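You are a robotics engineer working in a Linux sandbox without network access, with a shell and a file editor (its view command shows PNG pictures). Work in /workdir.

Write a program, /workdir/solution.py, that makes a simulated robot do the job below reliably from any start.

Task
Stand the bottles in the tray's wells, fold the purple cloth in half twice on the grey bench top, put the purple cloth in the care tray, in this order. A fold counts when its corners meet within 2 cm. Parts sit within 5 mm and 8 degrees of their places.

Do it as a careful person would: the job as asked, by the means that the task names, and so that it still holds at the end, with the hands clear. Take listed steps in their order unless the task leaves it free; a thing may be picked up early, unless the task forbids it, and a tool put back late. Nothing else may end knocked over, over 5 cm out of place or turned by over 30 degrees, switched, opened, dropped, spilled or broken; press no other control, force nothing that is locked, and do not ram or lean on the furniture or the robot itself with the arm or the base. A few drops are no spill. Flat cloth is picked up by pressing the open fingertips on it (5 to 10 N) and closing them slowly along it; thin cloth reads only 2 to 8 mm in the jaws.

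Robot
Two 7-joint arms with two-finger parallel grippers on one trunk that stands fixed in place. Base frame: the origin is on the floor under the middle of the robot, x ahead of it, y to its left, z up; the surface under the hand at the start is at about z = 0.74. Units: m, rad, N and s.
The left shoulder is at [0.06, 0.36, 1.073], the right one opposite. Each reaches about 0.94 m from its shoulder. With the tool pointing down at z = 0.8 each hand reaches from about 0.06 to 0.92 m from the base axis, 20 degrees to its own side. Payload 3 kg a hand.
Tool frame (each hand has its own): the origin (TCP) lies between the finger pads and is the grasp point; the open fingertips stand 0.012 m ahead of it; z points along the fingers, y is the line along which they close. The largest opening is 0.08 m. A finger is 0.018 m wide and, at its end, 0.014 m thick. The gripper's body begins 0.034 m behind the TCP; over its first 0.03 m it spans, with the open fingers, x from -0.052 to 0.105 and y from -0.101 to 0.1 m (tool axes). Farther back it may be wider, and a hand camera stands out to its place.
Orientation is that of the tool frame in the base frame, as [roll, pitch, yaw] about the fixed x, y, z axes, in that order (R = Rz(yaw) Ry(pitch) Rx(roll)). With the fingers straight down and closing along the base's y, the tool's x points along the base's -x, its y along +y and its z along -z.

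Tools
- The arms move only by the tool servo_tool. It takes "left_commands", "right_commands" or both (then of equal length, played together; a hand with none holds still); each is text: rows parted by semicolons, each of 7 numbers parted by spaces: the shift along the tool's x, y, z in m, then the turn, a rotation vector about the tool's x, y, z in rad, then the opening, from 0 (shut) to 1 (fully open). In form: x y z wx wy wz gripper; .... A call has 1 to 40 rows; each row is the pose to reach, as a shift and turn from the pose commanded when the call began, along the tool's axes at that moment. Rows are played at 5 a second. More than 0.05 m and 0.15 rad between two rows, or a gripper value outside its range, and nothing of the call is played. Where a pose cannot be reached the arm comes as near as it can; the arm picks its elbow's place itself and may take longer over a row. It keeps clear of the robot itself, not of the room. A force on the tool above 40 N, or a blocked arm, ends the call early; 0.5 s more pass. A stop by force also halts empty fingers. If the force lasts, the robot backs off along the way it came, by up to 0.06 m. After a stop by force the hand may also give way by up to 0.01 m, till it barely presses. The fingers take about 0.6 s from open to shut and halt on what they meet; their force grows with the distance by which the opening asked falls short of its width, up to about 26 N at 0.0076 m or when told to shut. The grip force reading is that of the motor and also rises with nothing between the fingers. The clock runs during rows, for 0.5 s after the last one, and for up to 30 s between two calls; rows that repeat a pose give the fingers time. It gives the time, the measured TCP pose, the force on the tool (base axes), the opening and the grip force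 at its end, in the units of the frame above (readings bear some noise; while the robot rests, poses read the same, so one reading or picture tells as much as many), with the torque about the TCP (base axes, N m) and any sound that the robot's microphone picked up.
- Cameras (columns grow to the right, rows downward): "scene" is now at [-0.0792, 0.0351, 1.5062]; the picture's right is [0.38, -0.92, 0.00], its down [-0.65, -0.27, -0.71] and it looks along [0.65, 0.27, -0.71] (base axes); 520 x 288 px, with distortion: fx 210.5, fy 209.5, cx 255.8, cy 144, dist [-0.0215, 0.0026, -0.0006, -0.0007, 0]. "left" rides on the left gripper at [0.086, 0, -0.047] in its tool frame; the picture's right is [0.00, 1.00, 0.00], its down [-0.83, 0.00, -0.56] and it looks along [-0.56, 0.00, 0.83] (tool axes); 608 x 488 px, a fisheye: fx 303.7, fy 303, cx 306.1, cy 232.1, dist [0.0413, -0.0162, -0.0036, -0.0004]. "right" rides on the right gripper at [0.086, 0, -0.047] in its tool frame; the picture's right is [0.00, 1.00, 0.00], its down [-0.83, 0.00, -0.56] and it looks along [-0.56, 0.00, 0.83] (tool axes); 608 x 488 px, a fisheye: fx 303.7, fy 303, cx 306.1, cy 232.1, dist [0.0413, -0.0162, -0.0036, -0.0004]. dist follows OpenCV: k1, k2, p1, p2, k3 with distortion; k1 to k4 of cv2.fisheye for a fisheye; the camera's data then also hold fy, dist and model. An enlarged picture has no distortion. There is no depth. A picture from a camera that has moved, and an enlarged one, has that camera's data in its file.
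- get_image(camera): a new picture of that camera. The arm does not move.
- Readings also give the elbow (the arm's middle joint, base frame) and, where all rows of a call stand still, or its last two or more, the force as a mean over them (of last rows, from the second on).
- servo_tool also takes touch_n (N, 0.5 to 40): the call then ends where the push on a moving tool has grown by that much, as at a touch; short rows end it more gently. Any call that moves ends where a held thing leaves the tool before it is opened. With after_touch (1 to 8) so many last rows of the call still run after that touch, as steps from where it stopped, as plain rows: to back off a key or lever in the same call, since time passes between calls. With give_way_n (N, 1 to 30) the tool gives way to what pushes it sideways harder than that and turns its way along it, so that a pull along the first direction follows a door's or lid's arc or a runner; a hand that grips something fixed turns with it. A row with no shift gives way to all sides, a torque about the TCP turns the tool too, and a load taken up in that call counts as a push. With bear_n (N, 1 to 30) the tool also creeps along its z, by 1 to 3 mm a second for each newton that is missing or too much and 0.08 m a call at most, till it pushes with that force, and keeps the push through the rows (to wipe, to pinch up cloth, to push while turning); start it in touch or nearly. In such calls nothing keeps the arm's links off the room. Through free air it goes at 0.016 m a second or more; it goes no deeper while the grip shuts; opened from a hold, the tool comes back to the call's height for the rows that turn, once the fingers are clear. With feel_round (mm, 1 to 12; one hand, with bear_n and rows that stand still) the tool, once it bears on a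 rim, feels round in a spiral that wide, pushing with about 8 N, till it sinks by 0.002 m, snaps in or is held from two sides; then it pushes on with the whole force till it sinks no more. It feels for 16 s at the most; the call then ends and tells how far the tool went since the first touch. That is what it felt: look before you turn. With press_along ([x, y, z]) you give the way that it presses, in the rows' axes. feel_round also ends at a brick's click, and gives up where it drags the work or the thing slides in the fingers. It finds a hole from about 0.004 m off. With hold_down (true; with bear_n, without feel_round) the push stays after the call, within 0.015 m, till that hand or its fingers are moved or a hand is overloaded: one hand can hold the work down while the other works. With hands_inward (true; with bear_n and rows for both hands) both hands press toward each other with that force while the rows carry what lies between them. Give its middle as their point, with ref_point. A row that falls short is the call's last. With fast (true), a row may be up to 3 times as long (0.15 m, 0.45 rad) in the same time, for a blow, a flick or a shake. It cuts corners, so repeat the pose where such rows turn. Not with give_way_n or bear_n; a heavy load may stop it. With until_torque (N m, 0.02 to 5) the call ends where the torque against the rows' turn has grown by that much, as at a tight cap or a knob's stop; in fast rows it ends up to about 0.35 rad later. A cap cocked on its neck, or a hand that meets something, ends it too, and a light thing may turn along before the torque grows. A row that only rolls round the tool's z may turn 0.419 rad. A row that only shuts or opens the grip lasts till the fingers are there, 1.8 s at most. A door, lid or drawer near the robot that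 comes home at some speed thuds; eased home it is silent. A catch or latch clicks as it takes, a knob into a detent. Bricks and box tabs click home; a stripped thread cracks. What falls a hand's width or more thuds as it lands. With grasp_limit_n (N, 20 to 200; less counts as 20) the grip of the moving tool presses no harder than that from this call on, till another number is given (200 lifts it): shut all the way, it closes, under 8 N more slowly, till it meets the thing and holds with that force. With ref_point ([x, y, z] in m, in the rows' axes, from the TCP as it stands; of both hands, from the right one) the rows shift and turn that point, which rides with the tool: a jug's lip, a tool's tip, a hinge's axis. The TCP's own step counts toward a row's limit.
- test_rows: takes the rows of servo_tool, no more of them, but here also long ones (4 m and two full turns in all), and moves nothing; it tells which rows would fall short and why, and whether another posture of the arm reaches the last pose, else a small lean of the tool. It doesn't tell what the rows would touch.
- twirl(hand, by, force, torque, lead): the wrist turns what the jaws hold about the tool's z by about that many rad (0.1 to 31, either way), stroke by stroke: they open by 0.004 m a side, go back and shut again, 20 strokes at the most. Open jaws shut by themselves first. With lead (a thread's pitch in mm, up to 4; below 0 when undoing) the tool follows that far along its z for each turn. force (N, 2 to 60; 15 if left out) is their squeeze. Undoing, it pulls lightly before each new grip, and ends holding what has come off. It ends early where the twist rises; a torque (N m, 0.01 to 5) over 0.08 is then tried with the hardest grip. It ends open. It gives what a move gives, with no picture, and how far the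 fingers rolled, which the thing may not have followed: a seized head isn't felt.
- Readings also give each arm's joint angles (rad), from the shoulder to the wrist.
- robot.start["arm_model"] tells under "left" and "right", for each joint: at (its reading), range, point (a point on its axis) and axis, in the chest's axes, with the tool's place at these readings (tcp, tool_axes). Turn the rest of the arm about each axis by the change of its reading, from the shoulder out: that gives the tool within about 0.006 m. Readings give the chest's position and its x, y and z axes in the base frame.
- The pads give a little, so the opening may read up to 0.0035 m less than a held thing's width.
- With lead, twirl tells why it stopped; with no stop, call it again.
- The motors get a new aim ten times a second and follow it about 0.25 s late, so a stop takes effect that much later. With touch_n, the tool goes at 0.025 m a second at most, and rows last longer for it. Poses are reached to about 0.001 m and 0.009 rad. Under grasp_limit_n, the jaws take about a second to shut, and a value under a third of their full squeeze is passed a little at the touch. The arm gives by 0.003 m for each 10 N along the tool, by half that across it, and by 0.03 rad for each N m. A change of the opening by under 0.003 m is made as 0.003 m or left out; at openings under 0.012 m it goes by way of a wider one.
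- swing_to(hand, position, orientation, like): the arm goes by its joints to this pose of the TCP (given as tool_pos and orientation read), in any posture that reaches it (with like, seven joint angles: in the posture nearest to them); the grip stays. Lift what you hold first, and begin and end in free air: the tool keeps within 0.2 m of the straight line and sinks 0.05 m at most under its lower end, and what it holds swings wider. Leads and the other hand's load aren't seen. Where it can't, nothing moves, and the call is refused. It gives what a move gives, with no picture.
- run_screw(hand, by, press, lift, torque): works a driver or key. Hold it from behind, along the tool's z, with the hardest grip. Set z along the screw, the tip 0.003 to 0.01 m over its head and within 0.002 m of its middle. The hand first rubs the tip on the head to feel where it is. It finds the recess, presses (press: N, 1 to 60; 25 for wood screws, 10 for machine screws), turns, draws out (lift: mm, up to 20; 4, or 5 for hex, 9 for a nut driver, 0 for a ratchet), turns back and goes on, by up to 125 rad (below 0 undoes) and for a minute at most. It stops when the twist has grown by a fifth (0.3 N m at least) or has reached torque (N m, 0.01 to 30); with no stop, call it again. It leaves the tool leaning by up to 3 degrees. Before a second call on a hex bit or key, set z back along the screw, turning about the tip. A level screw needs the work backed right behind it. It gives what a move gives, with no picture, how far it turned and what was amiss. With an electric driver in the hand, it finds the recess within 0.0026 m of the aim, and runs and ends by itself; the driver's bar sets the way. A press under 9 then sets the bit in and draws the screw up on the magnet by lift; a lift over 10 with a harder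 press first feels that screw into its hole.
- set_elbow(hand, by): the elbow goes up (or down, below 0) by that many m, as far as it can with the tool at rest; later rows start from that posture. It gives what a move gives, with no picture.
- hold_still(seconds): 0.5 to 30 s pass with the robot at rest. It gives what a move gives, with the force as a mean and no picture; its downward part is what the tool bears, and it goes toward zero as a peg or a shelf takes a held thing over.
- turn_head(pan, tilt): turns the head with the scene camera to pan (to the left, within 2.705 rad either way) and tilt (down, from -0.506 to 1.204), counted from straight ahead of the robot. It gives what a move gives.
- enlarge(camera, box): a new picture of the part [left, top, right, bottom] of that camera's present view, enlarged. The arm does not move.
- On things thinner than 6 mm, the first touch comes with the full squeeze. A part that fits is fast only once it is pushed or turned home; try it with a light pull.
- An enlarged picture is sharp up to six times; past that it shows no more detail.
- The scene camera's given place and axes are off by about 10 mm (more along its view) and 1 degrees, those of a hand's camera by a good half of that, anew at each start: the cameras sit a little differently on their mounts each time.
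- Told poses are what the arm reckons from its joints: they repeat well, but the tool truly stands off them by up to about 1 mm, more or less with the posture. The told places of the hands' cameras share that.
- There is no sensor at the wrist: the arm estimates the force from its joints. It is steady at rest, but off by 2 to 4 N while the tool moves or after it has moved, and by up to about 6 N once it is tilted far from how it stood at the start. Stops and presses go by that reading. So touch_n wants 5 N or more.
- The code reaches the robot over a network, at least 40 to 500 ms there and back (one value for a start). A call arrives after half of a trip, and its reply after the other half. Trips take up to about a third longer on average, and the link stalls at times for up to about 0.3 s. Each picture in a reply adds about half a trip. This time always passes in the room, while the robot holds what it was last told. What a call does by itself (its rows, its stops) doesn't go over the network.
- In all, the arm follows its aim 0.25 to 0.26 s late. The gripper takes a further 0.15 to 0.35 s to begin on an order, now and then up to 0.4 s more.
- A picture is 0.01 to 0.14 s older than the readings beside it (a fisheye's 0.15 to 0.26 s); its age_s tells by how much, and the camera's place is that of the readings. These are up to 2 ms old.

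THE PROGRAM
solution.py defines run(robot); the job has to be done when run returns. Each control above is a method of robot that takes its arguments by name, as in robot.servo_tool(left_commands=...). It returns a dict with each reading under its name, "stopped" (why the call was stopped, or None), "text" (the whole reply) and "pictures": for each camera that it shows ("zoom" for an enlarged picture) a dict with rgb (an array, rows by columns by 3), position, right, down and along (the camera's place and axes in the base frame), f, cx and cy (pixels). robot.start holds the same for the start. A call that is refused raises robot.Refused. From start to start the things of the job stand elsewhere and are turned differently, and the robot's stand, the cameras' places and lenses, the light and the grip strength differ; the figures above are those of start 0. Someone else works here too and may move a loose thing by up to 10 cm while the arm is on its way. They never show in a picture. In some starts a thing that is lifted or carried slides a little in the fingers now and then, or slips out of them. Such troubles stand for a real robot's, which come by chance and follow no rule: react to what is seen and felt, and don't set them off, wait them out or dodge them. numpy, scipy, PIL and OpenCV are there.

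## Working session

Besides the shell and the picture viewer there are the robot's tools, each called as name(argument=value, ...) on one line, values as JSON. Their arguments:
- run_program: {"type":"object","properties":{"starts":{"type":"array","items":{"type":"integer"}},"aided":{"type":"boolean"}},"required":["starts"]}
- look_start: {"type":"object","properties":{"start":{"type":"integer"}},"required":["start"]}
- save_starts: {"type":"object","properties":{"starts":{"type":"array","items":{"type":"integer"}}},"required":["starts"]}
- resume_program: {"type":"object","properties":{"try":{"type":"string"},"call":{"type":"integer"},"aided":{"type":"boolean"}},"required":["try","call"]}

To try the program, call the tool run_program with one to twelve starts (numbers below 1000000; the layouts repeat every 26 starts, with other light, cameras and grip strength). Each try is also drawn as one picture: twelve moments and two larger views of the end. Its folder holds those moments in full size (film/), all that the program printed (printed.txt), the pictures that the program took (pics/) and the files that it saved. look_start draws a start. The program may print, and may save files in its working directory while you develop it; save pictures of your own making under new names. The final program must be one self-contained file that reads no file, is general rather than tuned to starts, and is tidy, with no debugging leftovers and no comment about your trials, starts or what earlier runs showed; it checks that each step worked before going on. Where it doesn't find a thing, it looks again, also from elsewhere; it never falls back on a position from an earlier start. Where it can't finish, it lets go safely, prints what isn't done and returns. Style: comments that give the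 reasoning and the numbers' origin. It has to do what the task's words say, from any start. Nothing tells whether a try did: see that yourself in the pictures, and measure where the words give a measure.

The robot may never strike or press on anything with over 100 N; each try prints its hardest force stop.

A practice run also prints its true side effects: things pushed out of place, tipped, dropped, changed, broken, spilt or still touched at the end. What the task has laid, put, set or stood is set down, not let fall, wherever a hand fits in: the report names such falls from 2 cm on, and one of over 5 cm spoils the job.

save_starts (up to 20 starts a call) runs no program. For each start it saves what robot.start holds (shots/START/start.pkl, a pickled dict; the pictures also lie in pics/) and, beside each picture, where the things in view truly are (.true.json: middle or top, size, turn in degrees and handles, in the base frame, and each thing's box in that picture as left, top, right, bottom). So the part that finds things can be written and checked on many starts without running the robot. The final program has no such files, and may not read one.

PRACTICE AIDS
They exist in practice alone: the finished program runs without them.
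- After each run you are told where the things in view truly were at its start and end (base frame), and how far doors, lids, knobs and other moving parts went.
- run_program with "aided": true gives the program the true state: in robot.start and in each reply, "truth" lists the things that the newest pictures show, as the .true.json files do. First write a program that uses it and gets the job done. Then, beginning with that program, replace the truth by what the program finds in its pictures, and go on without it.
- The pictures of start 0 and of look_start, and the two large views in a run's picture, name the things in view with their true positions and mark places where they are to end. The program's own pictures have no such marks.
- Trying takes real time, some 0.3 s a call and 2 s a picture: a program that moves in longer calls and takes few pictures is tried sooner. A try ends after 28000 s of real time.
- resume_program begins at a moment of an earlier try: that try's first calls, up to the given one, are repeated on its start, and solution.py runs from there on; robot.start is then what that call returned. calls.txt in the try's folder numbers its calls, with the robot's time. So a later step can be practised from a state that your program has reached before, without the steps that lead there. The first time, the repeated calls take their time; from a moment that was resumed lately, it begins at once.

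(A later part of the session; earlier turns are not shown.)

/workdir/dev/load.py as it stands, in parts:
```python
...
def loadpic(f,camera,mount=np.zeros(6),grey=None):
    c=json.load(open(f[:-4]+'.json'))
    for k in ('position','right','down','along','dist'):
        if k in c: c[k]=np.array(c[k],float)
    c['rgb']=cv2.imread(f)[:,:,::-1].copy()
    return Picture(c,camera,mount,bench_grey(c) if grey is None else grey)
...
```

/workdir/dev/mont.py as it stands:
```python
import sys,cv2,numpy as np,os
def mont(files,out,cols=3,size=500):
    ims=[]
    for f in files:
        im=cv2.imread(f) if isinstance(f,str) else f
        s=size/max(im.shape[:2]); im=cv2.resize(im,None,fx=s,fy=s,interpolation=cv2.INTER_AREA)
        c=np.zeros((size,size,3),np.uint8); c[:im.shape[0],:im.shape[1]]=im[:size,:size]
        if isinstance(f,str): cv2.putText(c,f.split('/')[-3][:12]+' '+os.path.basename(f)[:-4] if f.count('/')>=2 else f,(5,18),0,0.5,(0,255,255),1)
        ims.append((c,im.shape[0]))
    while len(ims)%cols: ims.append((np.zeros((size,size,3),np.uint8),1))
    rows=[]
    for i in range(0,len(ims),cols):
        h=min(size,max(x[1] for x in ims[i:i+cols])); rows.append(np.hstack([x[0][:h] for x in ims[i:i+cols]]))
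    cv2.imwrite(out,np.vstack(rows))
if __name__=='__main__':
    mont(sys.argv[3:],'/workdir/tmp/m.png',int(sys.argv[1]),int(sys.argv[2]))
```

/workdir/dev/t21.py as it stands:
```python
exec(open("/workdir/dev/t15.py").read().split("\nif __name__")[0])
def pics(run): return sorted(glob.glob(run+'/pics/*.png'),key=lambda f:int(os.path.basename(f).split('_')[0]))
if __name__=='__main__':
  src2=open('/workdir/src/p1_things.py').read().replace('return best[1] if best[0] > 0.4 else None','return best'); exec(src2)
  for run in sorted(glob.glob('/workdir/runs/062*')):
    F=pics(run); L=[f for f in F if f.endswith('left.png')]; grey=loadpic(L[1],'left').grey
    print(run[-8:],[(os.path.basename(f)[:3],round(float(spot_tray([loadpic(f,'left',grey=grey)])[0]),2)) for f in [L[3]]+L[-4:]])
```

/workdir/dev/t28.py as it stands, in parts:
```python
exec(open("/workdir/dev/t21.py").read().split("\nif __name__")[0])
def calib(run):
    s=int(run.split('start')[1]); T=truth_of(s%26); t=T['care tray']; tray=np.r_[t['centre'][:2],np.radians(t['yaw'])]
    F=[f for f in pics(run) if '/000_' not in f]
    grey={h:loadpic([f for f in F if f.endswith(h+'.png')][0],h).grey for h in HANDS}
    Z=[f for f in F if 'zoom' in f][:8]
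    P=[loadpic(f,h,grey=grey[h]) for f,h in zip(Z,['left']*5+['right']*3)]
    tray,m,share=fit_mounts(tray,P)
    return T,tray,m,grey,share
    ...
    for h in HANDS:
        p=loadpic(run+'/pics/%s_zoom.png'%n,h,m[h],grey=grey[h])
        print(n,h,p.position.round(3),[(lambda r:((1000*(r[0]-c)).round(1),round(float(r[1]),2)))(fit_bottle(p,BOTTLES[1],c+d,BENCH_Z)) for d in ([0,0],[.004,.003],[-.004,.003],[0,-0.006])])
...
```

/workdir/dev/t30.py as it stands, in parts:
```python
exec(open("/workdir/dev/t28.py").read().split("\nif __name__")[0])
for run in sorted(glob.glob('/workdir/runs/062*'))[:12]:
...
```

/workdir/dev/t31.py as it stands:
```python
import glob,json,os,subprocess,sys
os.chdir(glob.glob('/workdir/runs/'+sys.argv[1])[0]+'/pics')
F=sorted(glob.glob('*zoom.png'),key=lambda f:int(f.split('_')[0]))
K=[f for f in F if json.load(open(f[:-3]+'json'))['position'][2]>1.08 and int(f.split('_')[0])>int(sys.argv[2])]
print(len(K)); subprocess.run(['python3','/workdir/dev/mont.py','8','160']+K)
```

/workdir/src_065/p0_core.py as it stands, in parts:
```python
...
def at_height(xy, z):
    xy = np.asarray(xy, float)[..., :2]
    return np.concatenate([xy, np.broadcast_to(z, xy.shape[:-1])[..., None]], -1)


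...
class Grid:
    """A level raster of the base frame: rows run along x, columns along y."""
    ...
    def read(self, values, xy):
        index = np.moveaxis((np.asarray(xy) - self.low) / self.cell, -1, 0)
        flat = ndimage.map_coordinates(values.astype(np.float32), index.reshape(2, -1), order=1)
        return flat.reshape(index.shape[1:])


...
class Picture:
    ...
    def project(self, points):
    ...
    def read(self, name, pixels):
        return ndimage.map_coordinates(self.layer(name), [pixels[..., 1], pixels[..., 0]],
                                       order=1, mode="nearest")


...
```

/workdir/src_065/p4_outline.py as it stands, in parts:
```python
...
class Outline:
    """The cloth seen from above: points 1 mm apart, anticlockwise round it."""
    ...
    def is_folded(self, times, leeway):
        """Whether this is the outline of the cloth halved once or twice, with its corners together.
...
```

```bash
cd /workdir/runs/065_start122/pics && ls | grep zoom.png | sort -n | sed -n 9,30p | tr '\n' ' '; python3 /workdir/dev/mont.py 5 270 $(ls | grep zoom.png | sort -n | sed -n 10,24p); sed -n 38,85p ../calls.txt | tr '\n' ';'
```

```text
041_zoom.png 052_zoom.png 058_zoom.png 059_zoom.png 067_zoom.png 075_zoom.png 083_zoom.png 089_zoom.png 097_zoom.png 110_zoom.png 127_zoom.png 131_zoom.png 133_zoom.png 148_zoom.png 150_zoom.png 167_zoom.png 172_zoom.png 173_zoom.png 189_zoom.png 194_zoom.png 195_zoom.png 216_zoom.png 38 59.1 s get_image;39 59.2 s get_image;40 66.6 s servo_tool;41 71.6 s servo_tool;42 71.7 s enlarge;43 73.4 s servo_tool;44 75.3 s servo_tool;45 80.4 s servo_tool;46 80.5 s enlarge;47 80.7 s enlarge;48 82.4 s servo_tool;49 83.4 s servo_tool;50 84.4 s servo_tool;51 85.3 s servo_tool;52 87.0 s servo_tool;53 88.0 s servo_tool;54 88.1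 s enlarge;55 89.5 s servo_tool;56 90.5 s servo_tool;57 91.5 s servo_tool;58 92.5 s servo_tool;59 94.2 s servo_tool;60 95.2 s servo_tool;61 95.3 s enlarge;62 96.7 s servo_tool;63 97.7 s servo_tool;64 98.7 s servo_tool;65 99.6 s servo_tool;66 101.3 s servo_tool;67 102.3 s servo_tool;68 102.4 s enlarge;69 103.8 s servo_tool;70 104.8 s servo_tool;71 105.9 s servo_tool;72 106.9 s servo_tool;73 107.0 s enlarge;74 108.5 s servo_tool;75 109.5 s servo_tool;76 110.5 s servo_tool;77 111.4 s servo_tool;78 112.6 s servo_tool;79 113.6 s servo_tool;80 113.7 s enlarge;81 115.2 s servo_tool;82 116.4 s servo_tool;83 117.4 s servo_tool;84 122.7 s servo_tool;85 123.7 s servo_tool;
```

View /workdir/tmp/m.png

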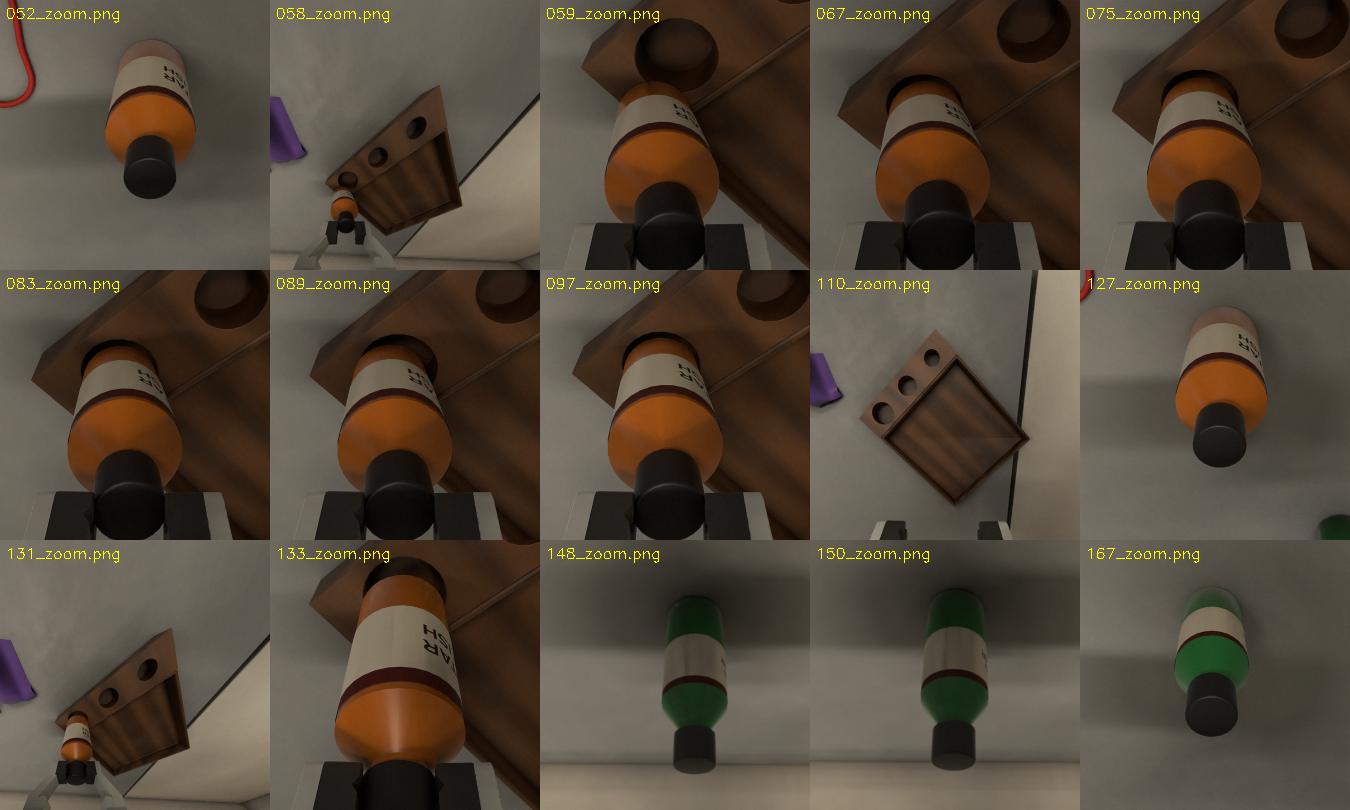

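```bash
cd /workdir && python3 dev/t31.py 065_start116 130; cp tmp/m.png tmp/a.png; python3 dev/t31.py 065_start123 130;  python3 -c "
import cv2,numpy as np
a=cv2.imread('tmp/a.png');b=cv2.imread('tmp/m.png');cv2.imwrite('tmp/m.png',np.vstack([a,b]))"
```

```text
41
24
```

View /workdir/tmp/m.png

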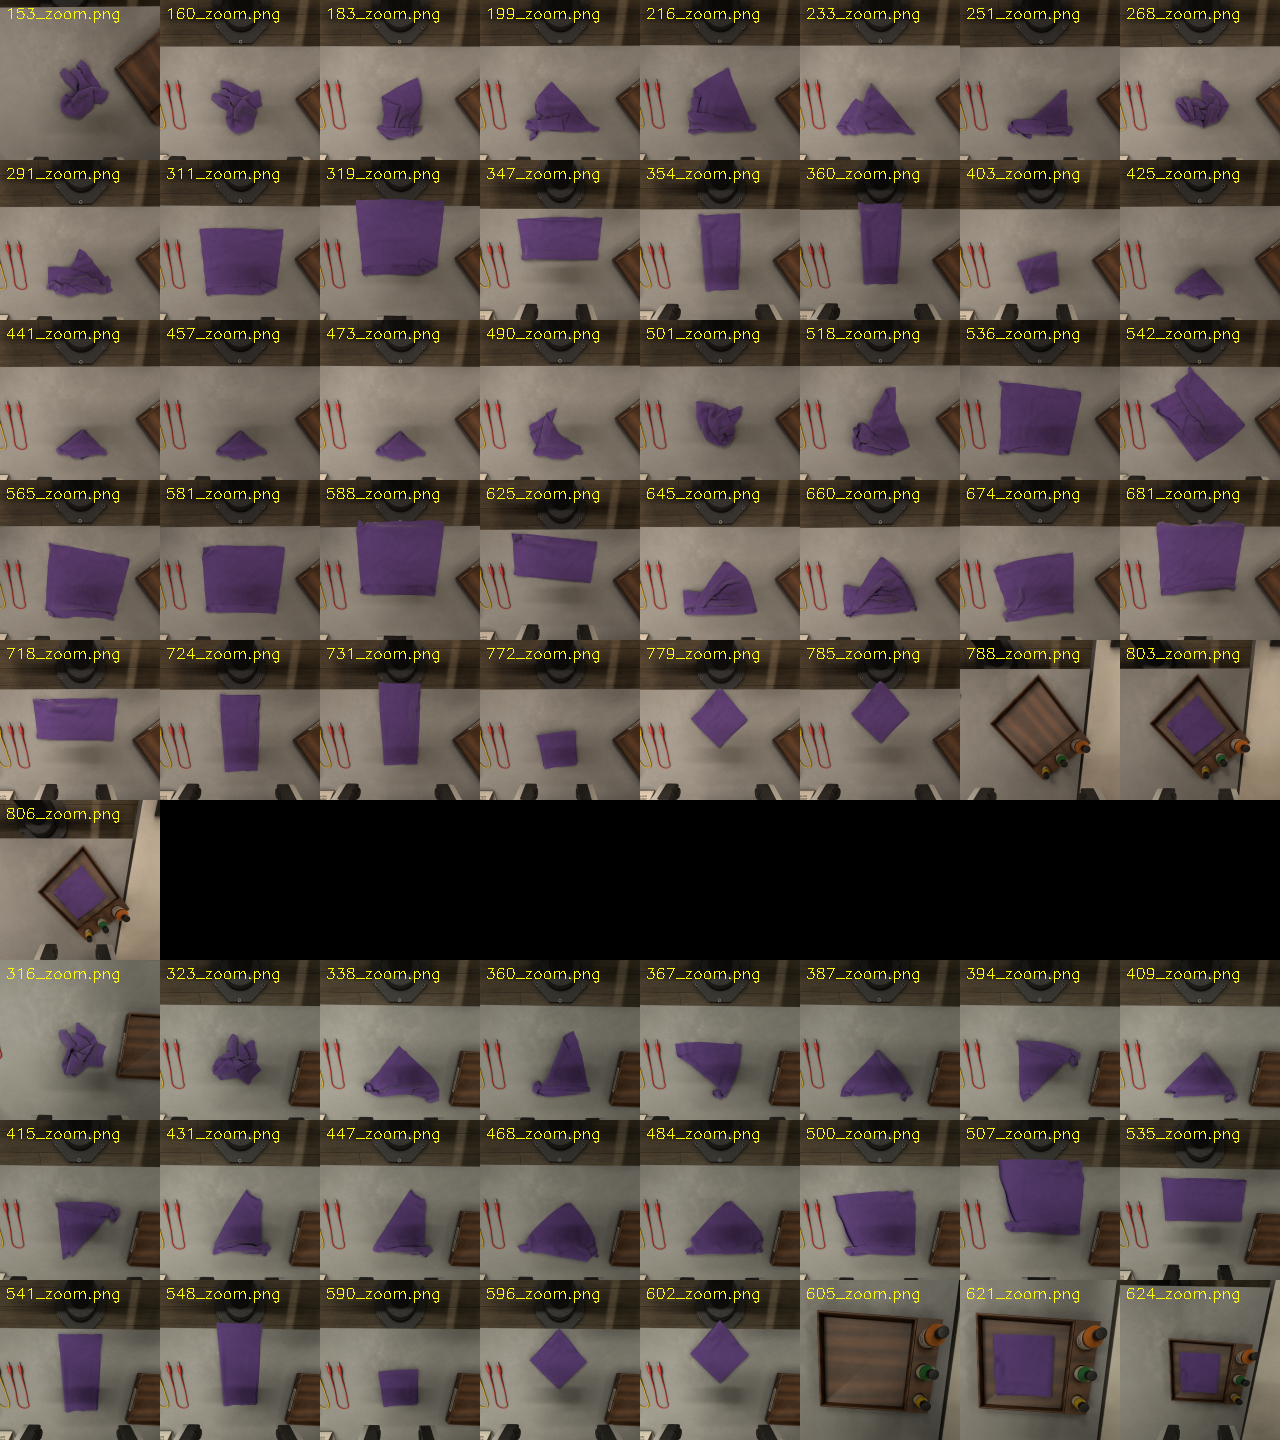

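```bash
cd /workdir && cmp solution.py final_063.py
```

```text
(no output)
```

run_program(starts=[124,125,126,127,128,129,130,131,132,133,134,135])

```text
start 124: the program ran to its end; ended at 526 s after 259 calls; force stops 0; side effects: none; picture: runs/066_start124/film.png
truly, at the start (base frame, m): care tray middle [0.61, 0.383, 0.755], turned 139.0 degrees; polish bottle middle [0.649, -0.102, 0.795], turned -106.0 degrees; cleaner bottle middle [0.584, -0.007, 0.789], turned 80.0 degrees; oil bottle middle [0.737, -0.028, 0.783], turned 149.0 degrees; purple cloth middle [0.694, 0.134, 0.758], its own corners [[0.595, 0.138, 0.753], [0.621, 0.06, 0.75], [0.733, 0.157, 0.757], [0.644, 0.22, 0.741]], 24% lying open; tray top [0.628, 0.404, 0.745], turned 139.0 degrees; red plug middle [0.531, -0.225, 0.746], turned -90.0 degrees; red plug middle [0.531, -0.265, 0.746], turned -90.0 degrees; red lead middle [0.631, -0.245, 0.743]; yellow plug middle [0.531, -0.31, 0.746], turned -90.0 degrees; yellow plug middle [0.531, -0.35, 0.746], turned -90.0 degrees; yellow lead middle [0.63, -0.33, 0.743]; orange plug middle [0.53, -0.46, 0.746], turned -180.0 degrees; orange plug middle [0.49, -0.46, 0.746], turned -180.0 degrees
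truly, at the end (base frame, m): care tray middle [0.61, 0.383, 0.755], turned 139.0 degrees; polish bottle middle [0.589, 0.254, 0.8], turned -102.0 degrees; cleaner bottle middle [0.535, 0.301, 0.794], turned 85.0 degrees; oil bottle middle [0.483, 0.346, 0.788], turned 143.0 degrees; purple cloth middle [0.625, 0.405, 0.748], its own corners [[0.727, 0.416, 0.747], [0.719, 0.409, 0.75], [0.724, 0.406, 0.749], [0.723, 0.409, 0.748]], 27% lying open; grey bench top top [0.749, -0.467, 0.74], turned -90.0 degrees; tray top [0.628, 0.404, 0.745], turned 139.0 degrees; orange lead middle [0.51, -0.56, 0.743]; tape tray middle [0.27, 0.624, 0.757], turned 0.0 degrees; orange plug middle [0.49, -0.46, 0.746], turned -180.0 degrees; orange plug middle [0.53, -0.46, 0.746], turned -180.0 degrees; blue plug middle [0.531, -0.72, 0.746], turned -90.0 degrees; blue plug middle [0.531, -0.76, 0.746], turned -90.0 degrees; modular synthesizer middle [0.67, -0.535, 0.772], turned -90.0 degrees; green plug middle [0.531, -0.805, 0.746], turned -90.0 degrees; yellow plug middle [0.531, -0.35, 0.746], turned -90.0 degrees
Setback: it found no way there; nothing moved
Done.

start 125: the program ran to its end; ended at 788 s after 338 calls; force stops 0; side effects: none; picture: runs/066_start125/film.png
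truly, at the start (base frame, m): care tray middle [0.677, 0.435, 0.755], turned -133.0 degrees; polish bottle middle [0.819, -0.221, 0.795], turned -88.0 degrees; cleaner bottle middle [0.68, -0.097, 0.789], turned 5.0 degrees; oil bottle middle [0.798, -0.09, 0.783], turned 61.0 degrees; purple cloth middle [0.722, 0.074, 0.759], its own corners [[0.627, 0.08, 0.763], [0.668, 0.005, 0.751], [0.783, 0.075, 0.756], [0.67, 0.151, 0.741]], 22% lying open; tray top [0.657, 0.454, 0.745], turned -133.0 degrees; red plug middle [0.581, -0.225, 0.746], turned -90.0 degrees; red plug middle [0.581, -0.265, 0.746], turned -90.0 degrees; red lead middle [0.681, -0.245, 0.743]; yellow plug middle [0.581, -0.31, 0.746], turned -90.0 degrees; yellow plug middle [0.581, -0.35, 0.746], turned -90.0 degrees; yellow lead middle [0.68, -0.33, 0.743]
truly, at the end (base frame, m): care tray middle [0.677, 0.435, 0.755], turned -133.0 degrees; polish bottle middle [0.805, 0.409, 0.8], turned -86.0 degrees; cleaner bottle middle [0.754, 0.357, 0.794], turned 7.0 degrees; oil bottle middle [0.708, 0.308, 0.788], turned 74.0 degrees; purple cloth middle [0.658, 0.458, 0.748], its own corners [[0.558, 0.449, 0.748], [0.563, 0.446, 0.756], [0.561, 0.448, 0.755], [0.56, 0.45, 0.749]], 26% lying open; tray top [0.657, 0.454, 0.745], turned -133.0 degrees; tape tray middle [0.32, 0.624, 0.757], turned 0.0 degrees; orange lead middle [0.56, -0.56, 0.743]; orange plug middle [0.54, -0.46, 0.746], turned -180.0 degrees; orange plug middle [0.58, -0.46, 0.746], turned -180.0 degrees; blue plug middle [0.581, -0.72, 0.746], turned -90.0 degrees; folded teal t-shirt middle [0.236, 0.809, 0.771], turned 1.0 degrees; blue plug middle [0.581, -0.76, 0.746], turned -90.0 degrees
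Done.

start 126: the program ran to its end; ended at 795 s after 333 calls; force stops 0; side effects: none; picture: runs/066_start126/film.png
truly, at the start (base frame, m): care tray middle [0.672, 0.44, 0.755], turned 10.0 degrees; polish bottle middle [0.783, -0.156, 0.795], turned -136.0 degrees; cleaner bottle middle [0.86, -0.039, 0.789], turned 19.0 degrees; oil bottle middle [0.783, -0.073, 0.783], turned 70.0 degrees; purple cloth middle [0.657, 0.085, 0.757], its own corners [[0.558, 0.098, 0.747], [0.584, 0.026, 0.744], [0.706, 0.096, 0.755], [0.64, 0.175, 0.741]], 23% lying open; grey bench top top [0.799, -0.467, 0.74], turned -90.0 degrees; tray top [0.677, 0.412, 0.745], turned 10.0 degrees; red plug middle [0.581, -0.225, 0.746], turned -90.0 degrees; red lead middle [0.681, -0.245, 0.743]; red plug middle [0.581, -0.265, 0.746], turned -90.0 degrees; yellow plug middle [0.581, -0.31, 0.746], turned -90.0 degrees; yellow lead middle [0.68, -0.33, 0.743]; yellow plug middle [0.581, -0.35, 0.746], turned -90.0 degrees; tape tray middle [0.32, 0.624, 0.757], turned 0.0 degrees
truly, at the end (base frame, m): care tray middle [0.671, 0.44, 0.755], turned 10.0 degrees; polish bottle middle [0.584, 0.535, 0.8], turned -141.0 degrees; cleaner bottle middle [0.656, 0.549, 0.794], turned 151.0 degrees; oil bottle middle [0.721, 0.561, 0.788], turned 80.0 degrees; purple cloth middle [0.678, 0.415, 0.749], its own corners [[0.62, 0.329, 0.752], [0.63, 0.333, 0.749], [0.631, 0.329, 0.746], [0.628, 0.33, 0.752]], 26% lying open; tray top [0.676, 0.412, 0.745], turned 10.0 degrees; tape tray middle [0.32, 0.624, 0.757], turned 0.0 degrees; orange lead middle [0.56, -0.56, 0.743]; orange plug middle [0.54, -0.46, 0.746], turned -180.0 degrees; tape case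 middle [0.15, 0.631, 0.774], turned 6.0 degrees; orange plug middle [0.58, -0.46, 0.746], turned -180.0 degrees; blue plug middle [0.581, -0.72, 0.746], turned -90.0 degrees; folded teal t-shirt middle [0.236, 0.809, 0.771], turned 1.0 degrees; blue plug middle [0.581, -0.76, 0.746], turned -90.0 degrees
Done.

start 127: the program ran to its end; ended at 537 s after 267 calls; force stops 0; side effects: none; picture: runs/066_start127/film.png
truly, at the start (base frame, m): care tray middle [0.602, 0.398, 0.755], turned 105.0 degrees; polish bottle middle [0.535, -0.075, 0.795], turned -149.0 degrees; cleaner bottle middle [0.467, -0.114, 0.789], turned 21.0 degrees; oil bottle middle [0.818, -0.013, 0.783], turned 14.0 degrees; purple cloth middle [0.612, 0.162, 0.757], its own corners [[0.527, 0.186, 0.741], [0.528, 0.103, 0.747], [0.638, 0.182, 0.776], [0.568, 0.241, 0.741]], 23% lying open; tray top [0.629, 0.405, 0.745], turned 105.0 degrees; red plug middle [0.481, -0.175, 0.746], turned -90.0 degrees; red plug middle [0.481, -0.215, 0.746], turned -90.0 degrees; red lead middle [0.581, -0.195, 0.743]; yellow plug middle [0.481, -0.26, 0.746], turned -90.0 degrees; yellow plug middle [0.481, -0.3, 0.746], turned -90.0 degrees; yellow lead middle [0.58, -0.28, 0.743]; orange plug middle [0.48, -0.411, 0.746], turned -180.0 degrees; orange plug middle [0.44, -0.411, 0.746], turned 180.0 degrees
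truly, at the end (base frame, m): care tray middle [0.602, 0.398, 0.755], turned 105.0 degrees; polish bottle middle [0.513, 0.304, 0.8], turned -149.0 degrees; cleaner bottle middle [0.494, 0.373, 0.794], turned -8.0 degrees; oil bottle middle [0.478, 0.438, 0.788], turned -32.0 degrees; purple cloth middle [0.628, 0.402, 0.749], its own corners [[0.707, 0.347, 0.747], [0.718, 0.351, 0.746], [0.714, 0.352, 0.749], [0.707, 0.352, 0.749]], 26% lying open; grey bench top top [0.699, -0.417, 0.74], turned -90.0 degrees; tray top [0.629, 0.405, 0.745], turned 105.0 degrees; orange lead middle [0.46, -0.51, 0.743]; blue plug middle [0.481, -0.67, 0.746], turned -90.0 degrees; blue plug middle [0.481, -0.71, 0.746], turned -90.0 degrees; orange plug middle [0.44, -0.411, 0.746], turned 180.0 degrees; orange plug middle [0.48, -0.411, 0.746], turned -180.0 degrees; tape tray middle [0.22, 0.674, 0.757], turned 0.0 degrees; green plug middle [0.481, -0.755, 0.746], turned -90.0 degrees; modular synthesizer middle [0.62, -0.485, 0.772], turned -90.0 degrees; blue lead middle [0.58, -0.69, 0.743]
Done.

start 128: the program ran to its end; ended at 1458 s after 624 calls; force stops 0; side effects: none; picture: runs/066_start128/film.png
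truly, at the start (base frame, m): care tray middle [0.608, 0.404, 0.755], turned 108.0 degrees; polish bottle middle [0.494, -0.088, 0.795], turned 94.0 degrees; cleaner bottle middle [0.657, -0.049, 0.789], turned -62.0 degrees; oil bottle middle [0.753, -0.101, 0.783], turned 136.0 degrees; purple cloth middle [0.64, 0.088, 0.757], its own corners [[0.568, 0.134, 0.741], [0.578, 0.024, 0.741], [0.731, 0.119, 0.746], [0.619, 0.187, 0.741]], 26% lying open; grey bench top top [0.749, -0.417, 0.74], turned -90.0 degrees; tray top [0.634, 0.413, 0.745], turned 108.0 degrees; red lead middle [0.631, -0.195, 0.743]; yellow lead middle [0.63, -0.28, 0.743]; red plug middle [0.531, -0.175, 0.746], turned -90.0 degrees; red plug middle [0.531, -0.215, 0.746], turned -90.0 degrees; yellow plug middle [0.531, -0.26, 0.746], turned -90.0 degrees; yellow plug middle [0.531, -0.3, 0.746], turned -90.0 degrees; orange plug middle [0.53, -0.411, 0.746], turned -180.0 degrees; modular synthesizer middle [0.67, -0.485, 0.772], turned -90.0 degrees; orange plug middle [0.49, -0.411, 0.746], turned 180.0 degrees
truly, at the end (base frame, m): care tray middle [0.608, 0.404, 0.755], turned 108.0 degrees; polish bottle middle [0.522, 0.306, 0.8], turned -20.0 degrees; cleaner bottle middle [0.502, 0.375, 0.794], turned -60.0 degrees; oil bottle middle [0.48, 0.439, 0.788], turned 134.0 degrees; purple cloth middle [0.634, 0.416, 0.749], its own corners [[0.722, 0.373, 0.746], [0.72, 0.372, 0.754], [0.721, 0.367, 0.752], [0.72, 0.374, 0.749]], 26% lying open; grey bench top top [0.749, -0.417, 0.74], turned -90.0 degrees; tray top [0.634, 0.413, 0.745], turned 108.0 degrees; orange lead middle [0.51, -0.51, 0.743]; tape tray middle [0.27, 0.674, 0.757], turned 0.0 degrees; blue plug middle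 [0.531, -0.67, 0.746], turned -90.0 degrees; blue plug middle [0.531, -0.71, 0.746], turned -90.0 degrees; orange plug middle [0.49, -0.411, 0.746], turned 180.0 degrees; orange plug middle [0.53, -0.411, 0.746], turned -180.0 degrees; green plug middle [0.531, -0.755, 0.746], turned -90.0 degrees; green plug middle [0.531, -0.795, 0.746], turned -90.0 degrees; modular synthesizer middle [0.67, -0.485, 0.772], turned -90.0 degrees
Setback: stopped in row 13 (left hand): the held thing left the tool; the commanded pose is now the measured one
Done.

start 129: the program ran to its end; ended at 762 s after 368 calls; force stops 0; side effects: none; picture: runs/066_start129/film.png
truly, at the start (base frame, m): care tray middle [0.624, 0.49, 0.755], turned -178.0 degrees; polish bottle middle [0.464, -0.1, 0.795], turned 101.0 degrees; cleaner bottle middle [0.705, -0.025, 0.789], turned 141.0 degrees; oil bottle middle [0.373, -0.042, 0.783], turned 106.0 degrees; purple cloth middle [0.592, 0.118, 0.758], its own corners [[0.494, 0.071, 0.743], [0.572, 0.037, 0.741], [0.63, 0.15, 0.741], [0.591, 0.226, 0.741]], 29% lying open; grey bench top top [0.649, -0.467, 0.74], turned -90.0 degrees; tray top [0.623, 0.518, 0.745], turned -178.0 degrees; red lead middle [0.531, -0.245, 0.743]; red plug middle [0.431, -0.225, 0.746], turned -90.0 degrees; red plug middle [0.431, -0.265, 0.746], turned -90.0 degrees; yellow lead middle [0.53, -0.33, 0.743]; yellow plug middle [0.431, -0.31, 0.746], turned -90.0 degrees
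truly, at the end (base frame, m): care tray middle [0.625, 0.495, 0.755], turned -179.0 degrees; polish bottle middle [0.697, 0.386, 0.8], turned 104.0 degrees; cleaner bottle middle [0.624, 0.384, 0.794], turned -60.0 degrees; oil bottle middle [0.555, 0.385, 0.788], turned 102.0 degrees; purple cloth middle [0.626, 0.522, 0.749], its own corners [[0.553, 0.589, 0.752], [0.559, 0.587, 0.75], [0.552, 0.583, 0.749], [0.552, 0.588, 0.746]], 25% lying open; tray top [0.625, 0.523, 0.745], turned -179.0 degrees; orange lead middle [0.41, -0.56, 0.743]; orange plug middle [0.39, -0.46, 0.746], turned -180.0 degrees; orange plug middle [0.43, -0.46, 0.746], turned -180.0 degrees; modular synthesizer middle [0.57, -0.535, 0.772], turned -90.0 degrees; blue plug middle [0.431, -0.72, 0.746], turned -90.0 degrees; blue plug middle [0.431, -0.76, 0.746], turned -90.0 degrees; blue lead middle [0.53, -0.74, 0.743]; tape tray middle [0.17, 0.624, 0.757], turned 0.0 degrees; green plug middle [0.431, -0.805, 0.746], turned -90.0 degrees; yellow plug middle [0.431, -0.35, 0.746], turned -90.0 degrees
Setback: stopped in row 7 (left hand): the held thing left the tool; the commanded pose is now the measured one
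Setback: it found no way there; nothing moved
Done.

start 130: the program ran to its end; ended at 2937 s after 1217 calls; force stops 0; side effects: none; picture: runs/066_start130/film.png
truly, at the start (base frame, m): care tray middle [0.67, 0.457, 0.755], turned 95.0 degrees; polish bottle middle [0.634, -0.049, 0.795], turned 98.0 degrees; cleaner bottle middle [0.615, 0.04, 0.789], turned 89.0 degrees; oil bottle middle [0.692, -0.035, 0.783], turned 64.0 degrees; purple cloth middle [0.588, 0.246, 0.758], its own corners [[0.495, 0.262, 0.741], [0.497, 0.189, 0.747], [0.644, 0.268, 0.743], [0.565, 0.346, 0.771]], 23% lying open; grey bench top top [0.699, -0.367, 0.74], turned -90.0 degrees; tray top [0.698, 0.459, 0.745], turned 95.0 degrees; red lead middle [0.581, -0.145, 0.743]; red plug middle [0.481, -0.125, 0.746], turned -90.0 degrees; yellow lead middle [0.58, -0.23, 0.743]; red plug middle [0.481, -0.165, 0.746], turned -90.0 degrees; yellow plug middle [0.481, -0.21, 0.746], turned -90.0 degrees; yellow plug middle [0.481, -0.25, 0.746], turned -90.0 degrees
truly, at the end (base frame, m): care tray middle [0.67, 0.457, 0.755], turned 95.0 degrees; polish bottle middle [0.567, 0.378, 0.8], turned 101.0 degrees; cleaner bottle middle [0.56, 0.451, 0.794], turned 50.0 degrees; oil bottle middle [0.554, 0.518, 0.788], turned 22.0 degrees; purple cloth middle [0.701, 0.463, 0.75], its own corners [[0.782, 0.406, 0.749], [0.766, 0.407, 0.748], [0.776, 0.397, 0.748], [0.782, 0.408, 0.752]], 26% lying open; grey bench top top [0.699, -0.367, 0.74], turned -90.0 degrees; tray top [0.698, 0.459, 0.745], turned 95.0 degrees; blue plug middle [0.481, -0.62, 0.746], turned -90.0 degrees; blue plug middle [0.481, -0.66, 0.746], turned -90.0 degrees;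 orange lead middle [0.46, -0.46, 0.743]; green plug middle [0.481, -0.705, 0.746], turned -90.0 degrees; green plug middle [0.481, -0.745, 0.746], turned -90.0 degrees; blue lead middle [0.58, -0.64, 0.743]; teal block middle [0.435, -0.83, 0.77], turned -90.0 degrees; orange plug middle [0.44, -0.361, 0.746], turned 180.0 degrees; tape tray middle [0.22, 0.724, 0.757], turned 0.0 degrees
Setback: stopped in row 2 (left hand): the held thing left the tool; the commanded pose is now the measured one
Done.

start 131: the program ran to its end; ended at 621 s after 271 calls; force stops 0; side effects: none; picture: runs/066_start131/film.png
truly, at the start (base frame, m): care tray middle [0.689, 0.408, 0.755], turned 97.0 degrees; polish bottle middle [0.607, -0.142, 0.795], turned 56.0 degrees; cleaner bottle middle [0.737, -0.102, 0.789], turned 100.0 degrees; oil bottle middle [0.544, 0.226, 0.783], turned 33.0 degrees; purple cloth middle [0.702, 0.105, 0.758], its own corners [[0.623, 0.108, 0.741], [0.658, 0.025, 0.744], [0.735, 0.132, 0.77], [0.624, 0.167, 0.741]], 24% lying open; grey bench top top [0.749, -0.467, 0.74], turned -90.0 degrees; tray top [0.717, 0.412, 0.745], turned 97.0 degrees; red lead middle [0.631, -0.245, 0.743]; red plug middle [0.531, -0.225, 0.746], turned -90.0 degrees; red plug middle [0.531, -0.265, 0.746], turned -90.0 degrees; yellow plug middle [0.531, -0.31, 0.746], turned -90.0 degrees; yellow lead middle [0.63, -0.33, 0.743]; yellow plug middle [0.531, -0.35, 0.746], turned -90.0 degrees; orange plug middle [0.53, -0.46, 0.746], turned -180.0 degrees; orange plug middle [0.49, -0.46, 0.746], turned -180.0 degrees; tape tray middle [0.27, 0.624, 0.757], turned 0.0 degrees
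truly, at the end (base frame, m): care tray middle [0.689, 0.408, 0.755], turned 97.0 degrees; polish bottle middle [0.589, 0.327, 0.8], turned 48.0 degrees; cleaner bottle middle [0.578, 0.399, 0.794], turned 58.0 degrees; oil bottle middle [0.571, 0.465, 0.788], turned -32.0 degrees; purple cloth middle [0.722, 0.41, 0.749], its own corners [[0.796, 0.347, 0.757], [0.79, 0.346, 0.75], [0.797, 0.344, 0.748], [0.802, 0.347, 0.746]], 26% lying open; tray top [0.717, 0.412, 0.745], turned 97.0 degrees; tape tray middle [0.27, 0.624, 0.757], turned 0.0 degrees; orange lead middle [0.51, -0.56, 0.743]; orange plug middle [0.49, -0.46, 0.746], turned -180.0 degrees; orange plug middle [0.53, -0.46, 0.746], turned -180.0 degrees; blue plug middle [0.531, -0.72, 0.746], turned -90.0 degrees; blue plug middle [0.531, -0.76, 0.746], turned -90.0 degrees; modular synthesizer middle [0.67, -0.535, 0.772], turned -90.0 degrees; green plug middle [0.531, -0.805, 0.746], turned -90.0 degrees; yellow plug middle [0.531, -0.35, 0.746], turned -90.0 degrees
Done.

start 132: the program ran to its end; ended at 541 s after 272 calls; force stops 0; side effects: none; picture: runs/066_start132/film.png
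truly, at the start (base frame, m): care tray middle [0.577, 0.421, 0.755], turned -127.0 degrees; polish bottle middle [0.745, 0.028, 0.795], turned 178.0 degrees; cleaner bottle middle [0.469, 0.166, 0.789], turned -61.0 degrees; oil bottle middle [0.515, -0.054, 0.783], turned 144.0 degrees; purple cloth middle [0.554, 0.091, 0.754], its own corners [[0.443, 0.091, 0.741], [0.485, 0.016, 0.741], [0.594, 0.081, 0.743], [0.6, 0.169, 0.741]], 27% lying open; grey bench top top [0.649, -0.467, 0.74], turned -90.0 degrees; tray top [0.555, 0.438, 0.745], turned -127.0 degrees; red plug middle [0.431, -0.225, 0.746], turned -90.0 degrees; red lead middle [0.531, -0.245, 0.743]; red plug middle [0.431, -0.265, 0.746], turned -90.0 degrees; yellow plug middle [0.431, -0.31, 0.746], turned -90.0 degrees; yellow lead middle [0.53, -0.33, 0.743]; yellow plug middle [0.431, -0.35, 0.746], turned -90.0 degrees
truly, at the end (base frame, m): care tray middle [0.577, 0.421, 0.755], turned -127.0 degrees; polish bottle middle [0.707, 0.409, 0.8], turned -174.0 degrees; cleaner bottle middle [0.662, 0.351, 0.794], turned -49.0 degrees; oil bottle middle [0.622, 0.296, 0.788], turned 145.0 degrees; purple cloth middle [0.554, 0.436, 0.749], its own corners [[0.458, 0.421, 0.752], [0.462, 0.415, 0.752], [0.452, 0.42, 0.747], [0.46, 0.425, 0.751]], 26% lying open; tray top [0.555, 0.438, 0.745], turned -127.0 degrees; orange lead middle [0.41, -0.56, 0.743]; orange plug middle [0.39, -0.46, 0.746], turned -180.0 degrees; orange plug middle [0.43, -0.46, 0.746], turned -180.0 degrees; modular synthesizer middle [0.57, -0.535, 0.772], turned -90.0 degrees; blue plug middle [0.431, -0.72, 0.746], turned -90.0 degrees; blue plug middle [0.431, -0.76, 0.746], turned -90.0 degrees; blue lead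 middle [0.53, -0.74, 0.743]; tape tray middle [0.17, 0.624, 0.757], turned 0.0 degrees; green plug middle [0.431, -0.805, 0.746], turned -90.0 degrees; yellow plug middle [0.431, -0.35, 0.746], turned -90.0 degrees
Done.

start 133: the program ran to its end; ended at 1843 s after 645 calls; force stops 0; side effects: none; picture: runs/066_start133/film.png
truly, at the start (base frame, m): care tray middle [0.746, 0.313, 0.755], turned 87.0 degrees; polish bottle middle [0.476, -0.16, 0.795], turned 118.0 degrees; cleaner bottle middle [0.638, -0.03, 0.789], turned -16.0 degrees; oil bottle middle [0.704, -0.005, 0.783], turned 14.0 degrees; purple cloth middle [0.55, 0.069, 0.756], its own corners [[0.444, 0.05, 0.741], [0.5, -0.019, 0.741], [0.631, 0.099, 0.741], [0.512, 0.186, 0.742]], 27% lying open; grey bench top top [0.699, -0.467, 0.74], turned -90.0 degrees; tray top [0.773, 0.312, 0.745], turned 87.0 degrees; red plug middle [0.481, -0.225, 0.746], turned -90.0 degrees; red lead middle [0.581, -0.245, 0.743]; red plug middle [0.481, -0.265, 0.746], turned -90.0 degrees; yellow plug middle [0.481, -0.31, 0.746], turned -90.0 degrees; yellow lead middle [0.58, -0.33, 0.743]; yellow plug middle [0.481, -0.35, 0.746], turned -90.0 degrees; orange plug middle [0.48, -0.46, 0.746], turned -180.0 degrees; orange plug middle [0.44, -0.46, 0.746], turned -180.0 degrees
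truly, at the end (base frame, m): care tray middle [0.746, 0.313, 0.755], turned 87.0 degrees; polish bottle middle [0.632, 0.25, 0.8], turned 124.0 degrees; cleaner bottle middle [0.636, 0.323, 0.794], turned 26.0 degrees; oil bottle middle [0.64, 0.389, 0.788], turned -34.0 degrees; purple cloth middle [0.786, 0.304, 0.749], its own corners [[0.849, 0.23, 0.747], [0.849, 0.238, 0.752], [0.848, 0.228, 0.756], [0.846, 0.237, 0.763]], 25% lying open; tray top [0.773, 0.312, 0.745], turned 87.0 degrees; orange lead middle [0.46, -0.56, 0.743]; orange plug middle [0.44, -0.46, 0.746], turned -180.0 degrees; orange plug middle [0.48, -0.46, 0.746], turned -180.0 degrees; blue plug middle [0.481, -0.72, 0.746], turned -90.0 degrees; tape tray middle [0.22, 0.624, 0.757], turned 0.0 degrees; modular synthesizer middle [0.62, -0.535, 0.772], turned -90.0 degrees; blue plug middle [0.481, -0.76, 0.746], turned -90.0 degrees; green plug middle [0.481, -0.805, 0.746], turned -90.0 degrees; yellow plug middle [0.481, -0.35, 0.746], turned -90.0 degrees; blue lead middle [0.58, -0.74, 0.743]
Done.

start 134: the program ran to its end; ended at 1034 s after 441 calls; force stops 0; side effects: none; picture: runs/066_start134/film.png
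truly, at the start (base frame, m): care tray middle [0.582, 0.48, 0.755], turned 46.0 degrees; polish bottle middle [0.729, -0.015, 0.795], turned -20.0 degrees; cleaner bottle middle [0.568, -0.065, 0.789], turned -22.0 degrees; oil bottle middle [0.543, 0.0, 0.783], turned -48.0 degrees; purple cloth middle [0.604, 0.191, 0.754], its own corners [[0.493, 0.191, 0.741], [0.535, 0.116, 0.741], [0.644, 0.181, 0.743], [0.65, 0.269, 0.741]], 27% lying open; grey bench top top [0.699, -0.367, 0.74], turned -90.0 degrees; tray top [0.602, 0.461, 0.745], turned 46.0 degrees; red plug middle [0.481, -0.125, 0.746], turned -90.0 degrees; red lead middle [0.581, -0.145, 0.743]; red plug middle [0.481, -0.165, 0.746], turned -90.0 degrees; yellow plug middle [0.481, -0.21, 0.746], turned -90.0 degrees; yellow lead middle [0.58, -0.23, 0.743]; yellow plug middle [0.481, -0.25, 0.746], turned -90.0 degrees
truly, at the end (base frame, m): care tray middle [0.582, 0.48, 0.755], turned 46.0 degrees; polish bottle middle [0.455, 0.508, 0.8], turned -28.0 degrees; cleaner bottle middle [0.505, 0.56, 0.794], turned -3.0 degrees; oil bottle middle [0.554, 0.609, 0.788], turned -18.0 degrees; purple cloth middle [0.605, 0.459, 0.75], its own corners [[0.613, 0.363, 0.756], [0.61, 0.369, 0.754], [0.605, 0.36, 0.755], [0.612, 0.353, 0.746]], 26% lying open; grey bench top top [0.699, -0.367, 0.74], turned -90.0 degrees; tray top [0.602, 0.461, 0.745], turned 46.0 degrees; blue plug middle [0.481, -0.62, 0.746], turned -90.0 degrees; blue plug middle [0.481, -0.66, 0.746], turned -90.0 degrees; orange lead middle [0.46, -0.46, 0.743]; green plug middle [0.481, -0.705, 0.746], turned -90.0 degrees; green plug middle [0.481, -0.745, 0.746], turned -90.0 degrees; blue lead middle [0.58, -0.64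, 0.743]; teal block middle [0.435, -0.83, 0.77], turned -90.0 degrees; tape tray middle [0.22, 0.724, 0.757], turned 0.0 degrees; orange plug middle [0.44, -0.36, 0.746], turned -180.0 degrees
Done.

start 135: the program ran to its end; ended at 689 s after 300 calls; force stops 0; side effects: none; picture: runs/066_start135/film.png
truly, at the start (base frame, m): care tray middle [0.691, 0.418, 0.755], turned 179.0 degrees; polish bottle middle [0.51, -0.094, 0.795], turned -2.0 degrees; cleaner bottle middle [0.626, -0.078, 0.789], turned 59.0 degrees; oil bottle middle [0.633, -0.197, 0.783], turned -94.0 degrees; purple cloth middle [0.642, 0.095, 0.756], its own corners [[0.538, 0.106, 0.741], [0.573, 0.031, 0.752], [0.677, 0.107, 0.77], [0.603, 0.176, 0.741]], 24% lying open; grey bench top top [0.699, -0.467, 0.74], turned -90.0 degrees; tray top [0.691, 0.446, 0.745], turned 179.0 degrees; red plug middle [0.481, -0.225, 0.746], turned -90.0 degrees; red plug middle [0.481, -0.265, 0.746], turned -90.0 degrees; red lead middle [0.581, -0.245, 0.743]; yellow plug middle [0.481, -0.31, 0.746], turned -90.0 degrees; yellow plug middle [0.481, -0.35, 0.746], turned -90.0 degrees; yellow lead middle [0.58, -0.33, 0.743]
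truly, at the end (base frame, m): care tray middle [0.691, 0.419, 0.755], turned 179.0 degrees; polish bottle middle [0.758, 0.309, 0.8], turned -7.0 degrees; cleaner bottle middle [0.685, 0.31, 0.794], turned 59.0 degrees; oil bottle middle [0.617, 0.312, 0.788], turned -100.0 degrees; purple cloth middle [0.687, 0.448, 0.748], its own corners [[0.62, 0.52, 0.746], [0.617, 0.519, 0.75], [0.62, 0.519, 0.753], [0.619, 0.516, 0.746]], 26% lying open; tray top [0.691, 0.447, 0.745], turned 179.0 degrees; orange lead middle [0.46, -0.56, 0.743]; orange plug middle [0.44, -0.46, 0.746], turned -180.0 degrees; orange plug middle [0.48, -0.46, 0.746], turned -180.0 degrees; blue plug middle [0.481, -0.72, 0.746], turned -90.0 degrees; tape tray middle [0.22, 0.624, 0.757], turned 0.0 degrees; modular synthesizer middle [0.62, -0.535, 0.772], turned -90.0 degrees; blue plug middle [0.481, -0.76, 0.746], turned -90.0 degrees; green plug middle [0.481, -0.805, 0.746], turned -90.0 degrees; yellow plug middle [0.481, -0.35, 0.746], turned -90.0 degrees; blue lead middle [0.58, -0.74, 0.743]
Done.
```

```bash
cd /workdir; sed -i "s/'8','160'/'11','125'/" dev/t31.py; python3 dev/t31.py 066_start130 130
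```

```text
71
```

View /workdir/tmp/m.png

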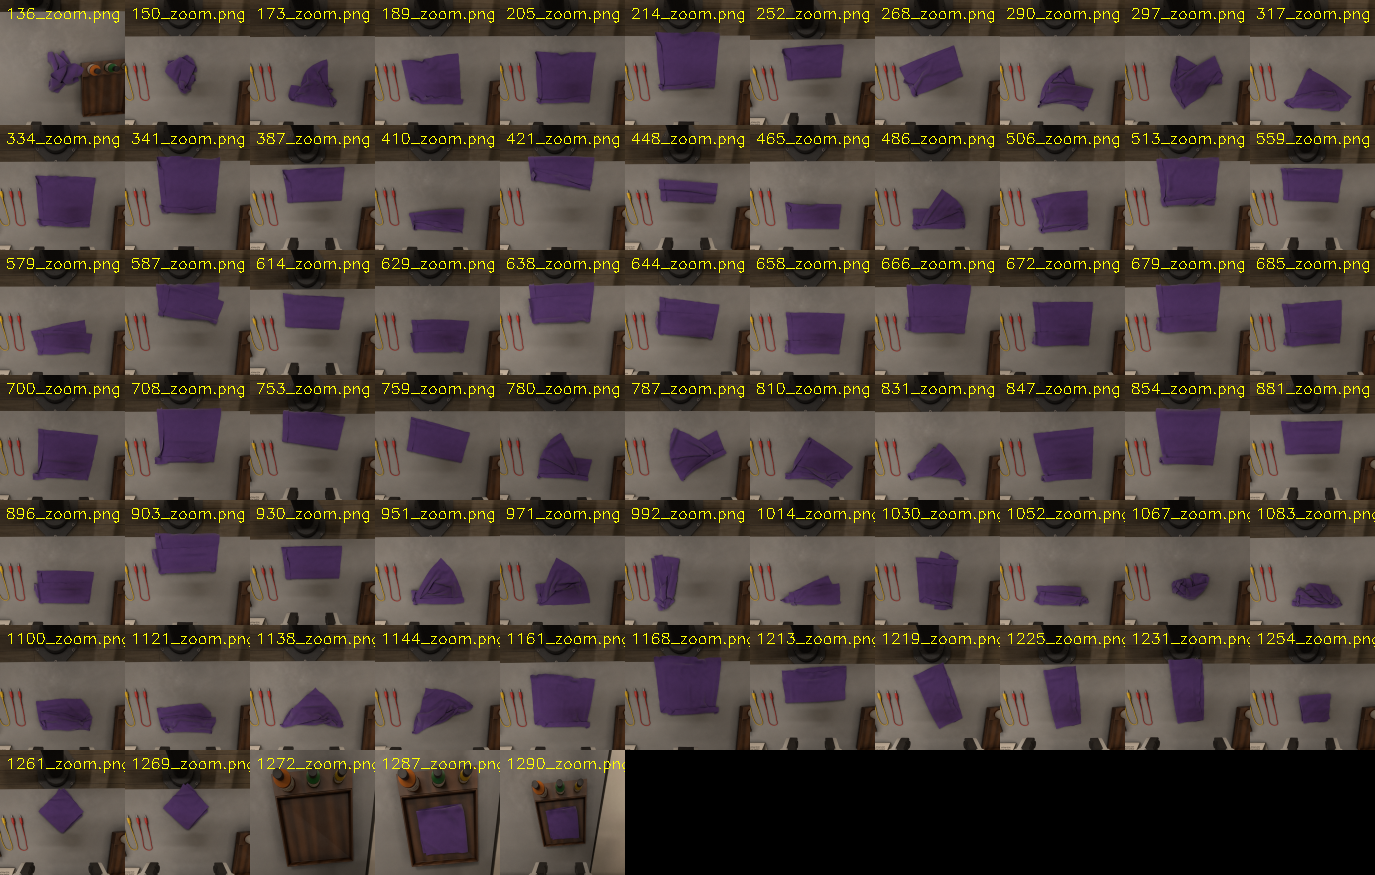

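```bash
cd /workdir && cat > dev/t32.py <<'EOF'
exec(open("/workdir/dev/t28.py").read().split("\nif __name__")[0])
run=glob.glob('/workdir/runs/'+sys.argv[1])[0]; T,tray,m,grey,share=calib(run); tiles=[]
for n in sys.argv[2:]:
    p=loadpic(run+'/pics/%s_zoom.png'%n,'left',m['left'],grey=grey['left'])
    mid=p.position+p.axes[:,2]*(0.743-p.position[2])/p.axes[2,2]; o=Outline(p,mid[:2],0.743)
    g=Grid(o.middle-0.18,o.middle+0.18,0.0013); px=p.project(at_height(g.xy,0.743)).astype(np.float32)
    im=cv2.remap(p.data['rgb'],px[...,0],px[...,1],1)[...,::-1]; im=np.ascontiguousarray((im*2.0).clip(0,255).astype(np.uint8)[:276,:276])
    r=sorted(cv2.minAreaRect(o.points.astype(np.float32))[1])
    cv2.putText(im,n+' %d x %d %.2f %s'%(1000*r[0],1000*r[1],o.area/r[0]/r[1],o.is_folded(1,0)),(2,14),0,0.45,(0,255,255),1); tiles.append(im)
while len(tiles)%5: tiles.append(0*tiles[0])
cv2.imwrite('/workdir/tmp/m.png',np.vstack([np.hstack(tiles[i:i+5]) for i in range(0,len(tiles),5)]))
EOF
python3 dev/t32.py 066_start130 189 214 252 341 387 513 559 614 708 753 854 881 930 1168 1213
```

```text
(no output)
```

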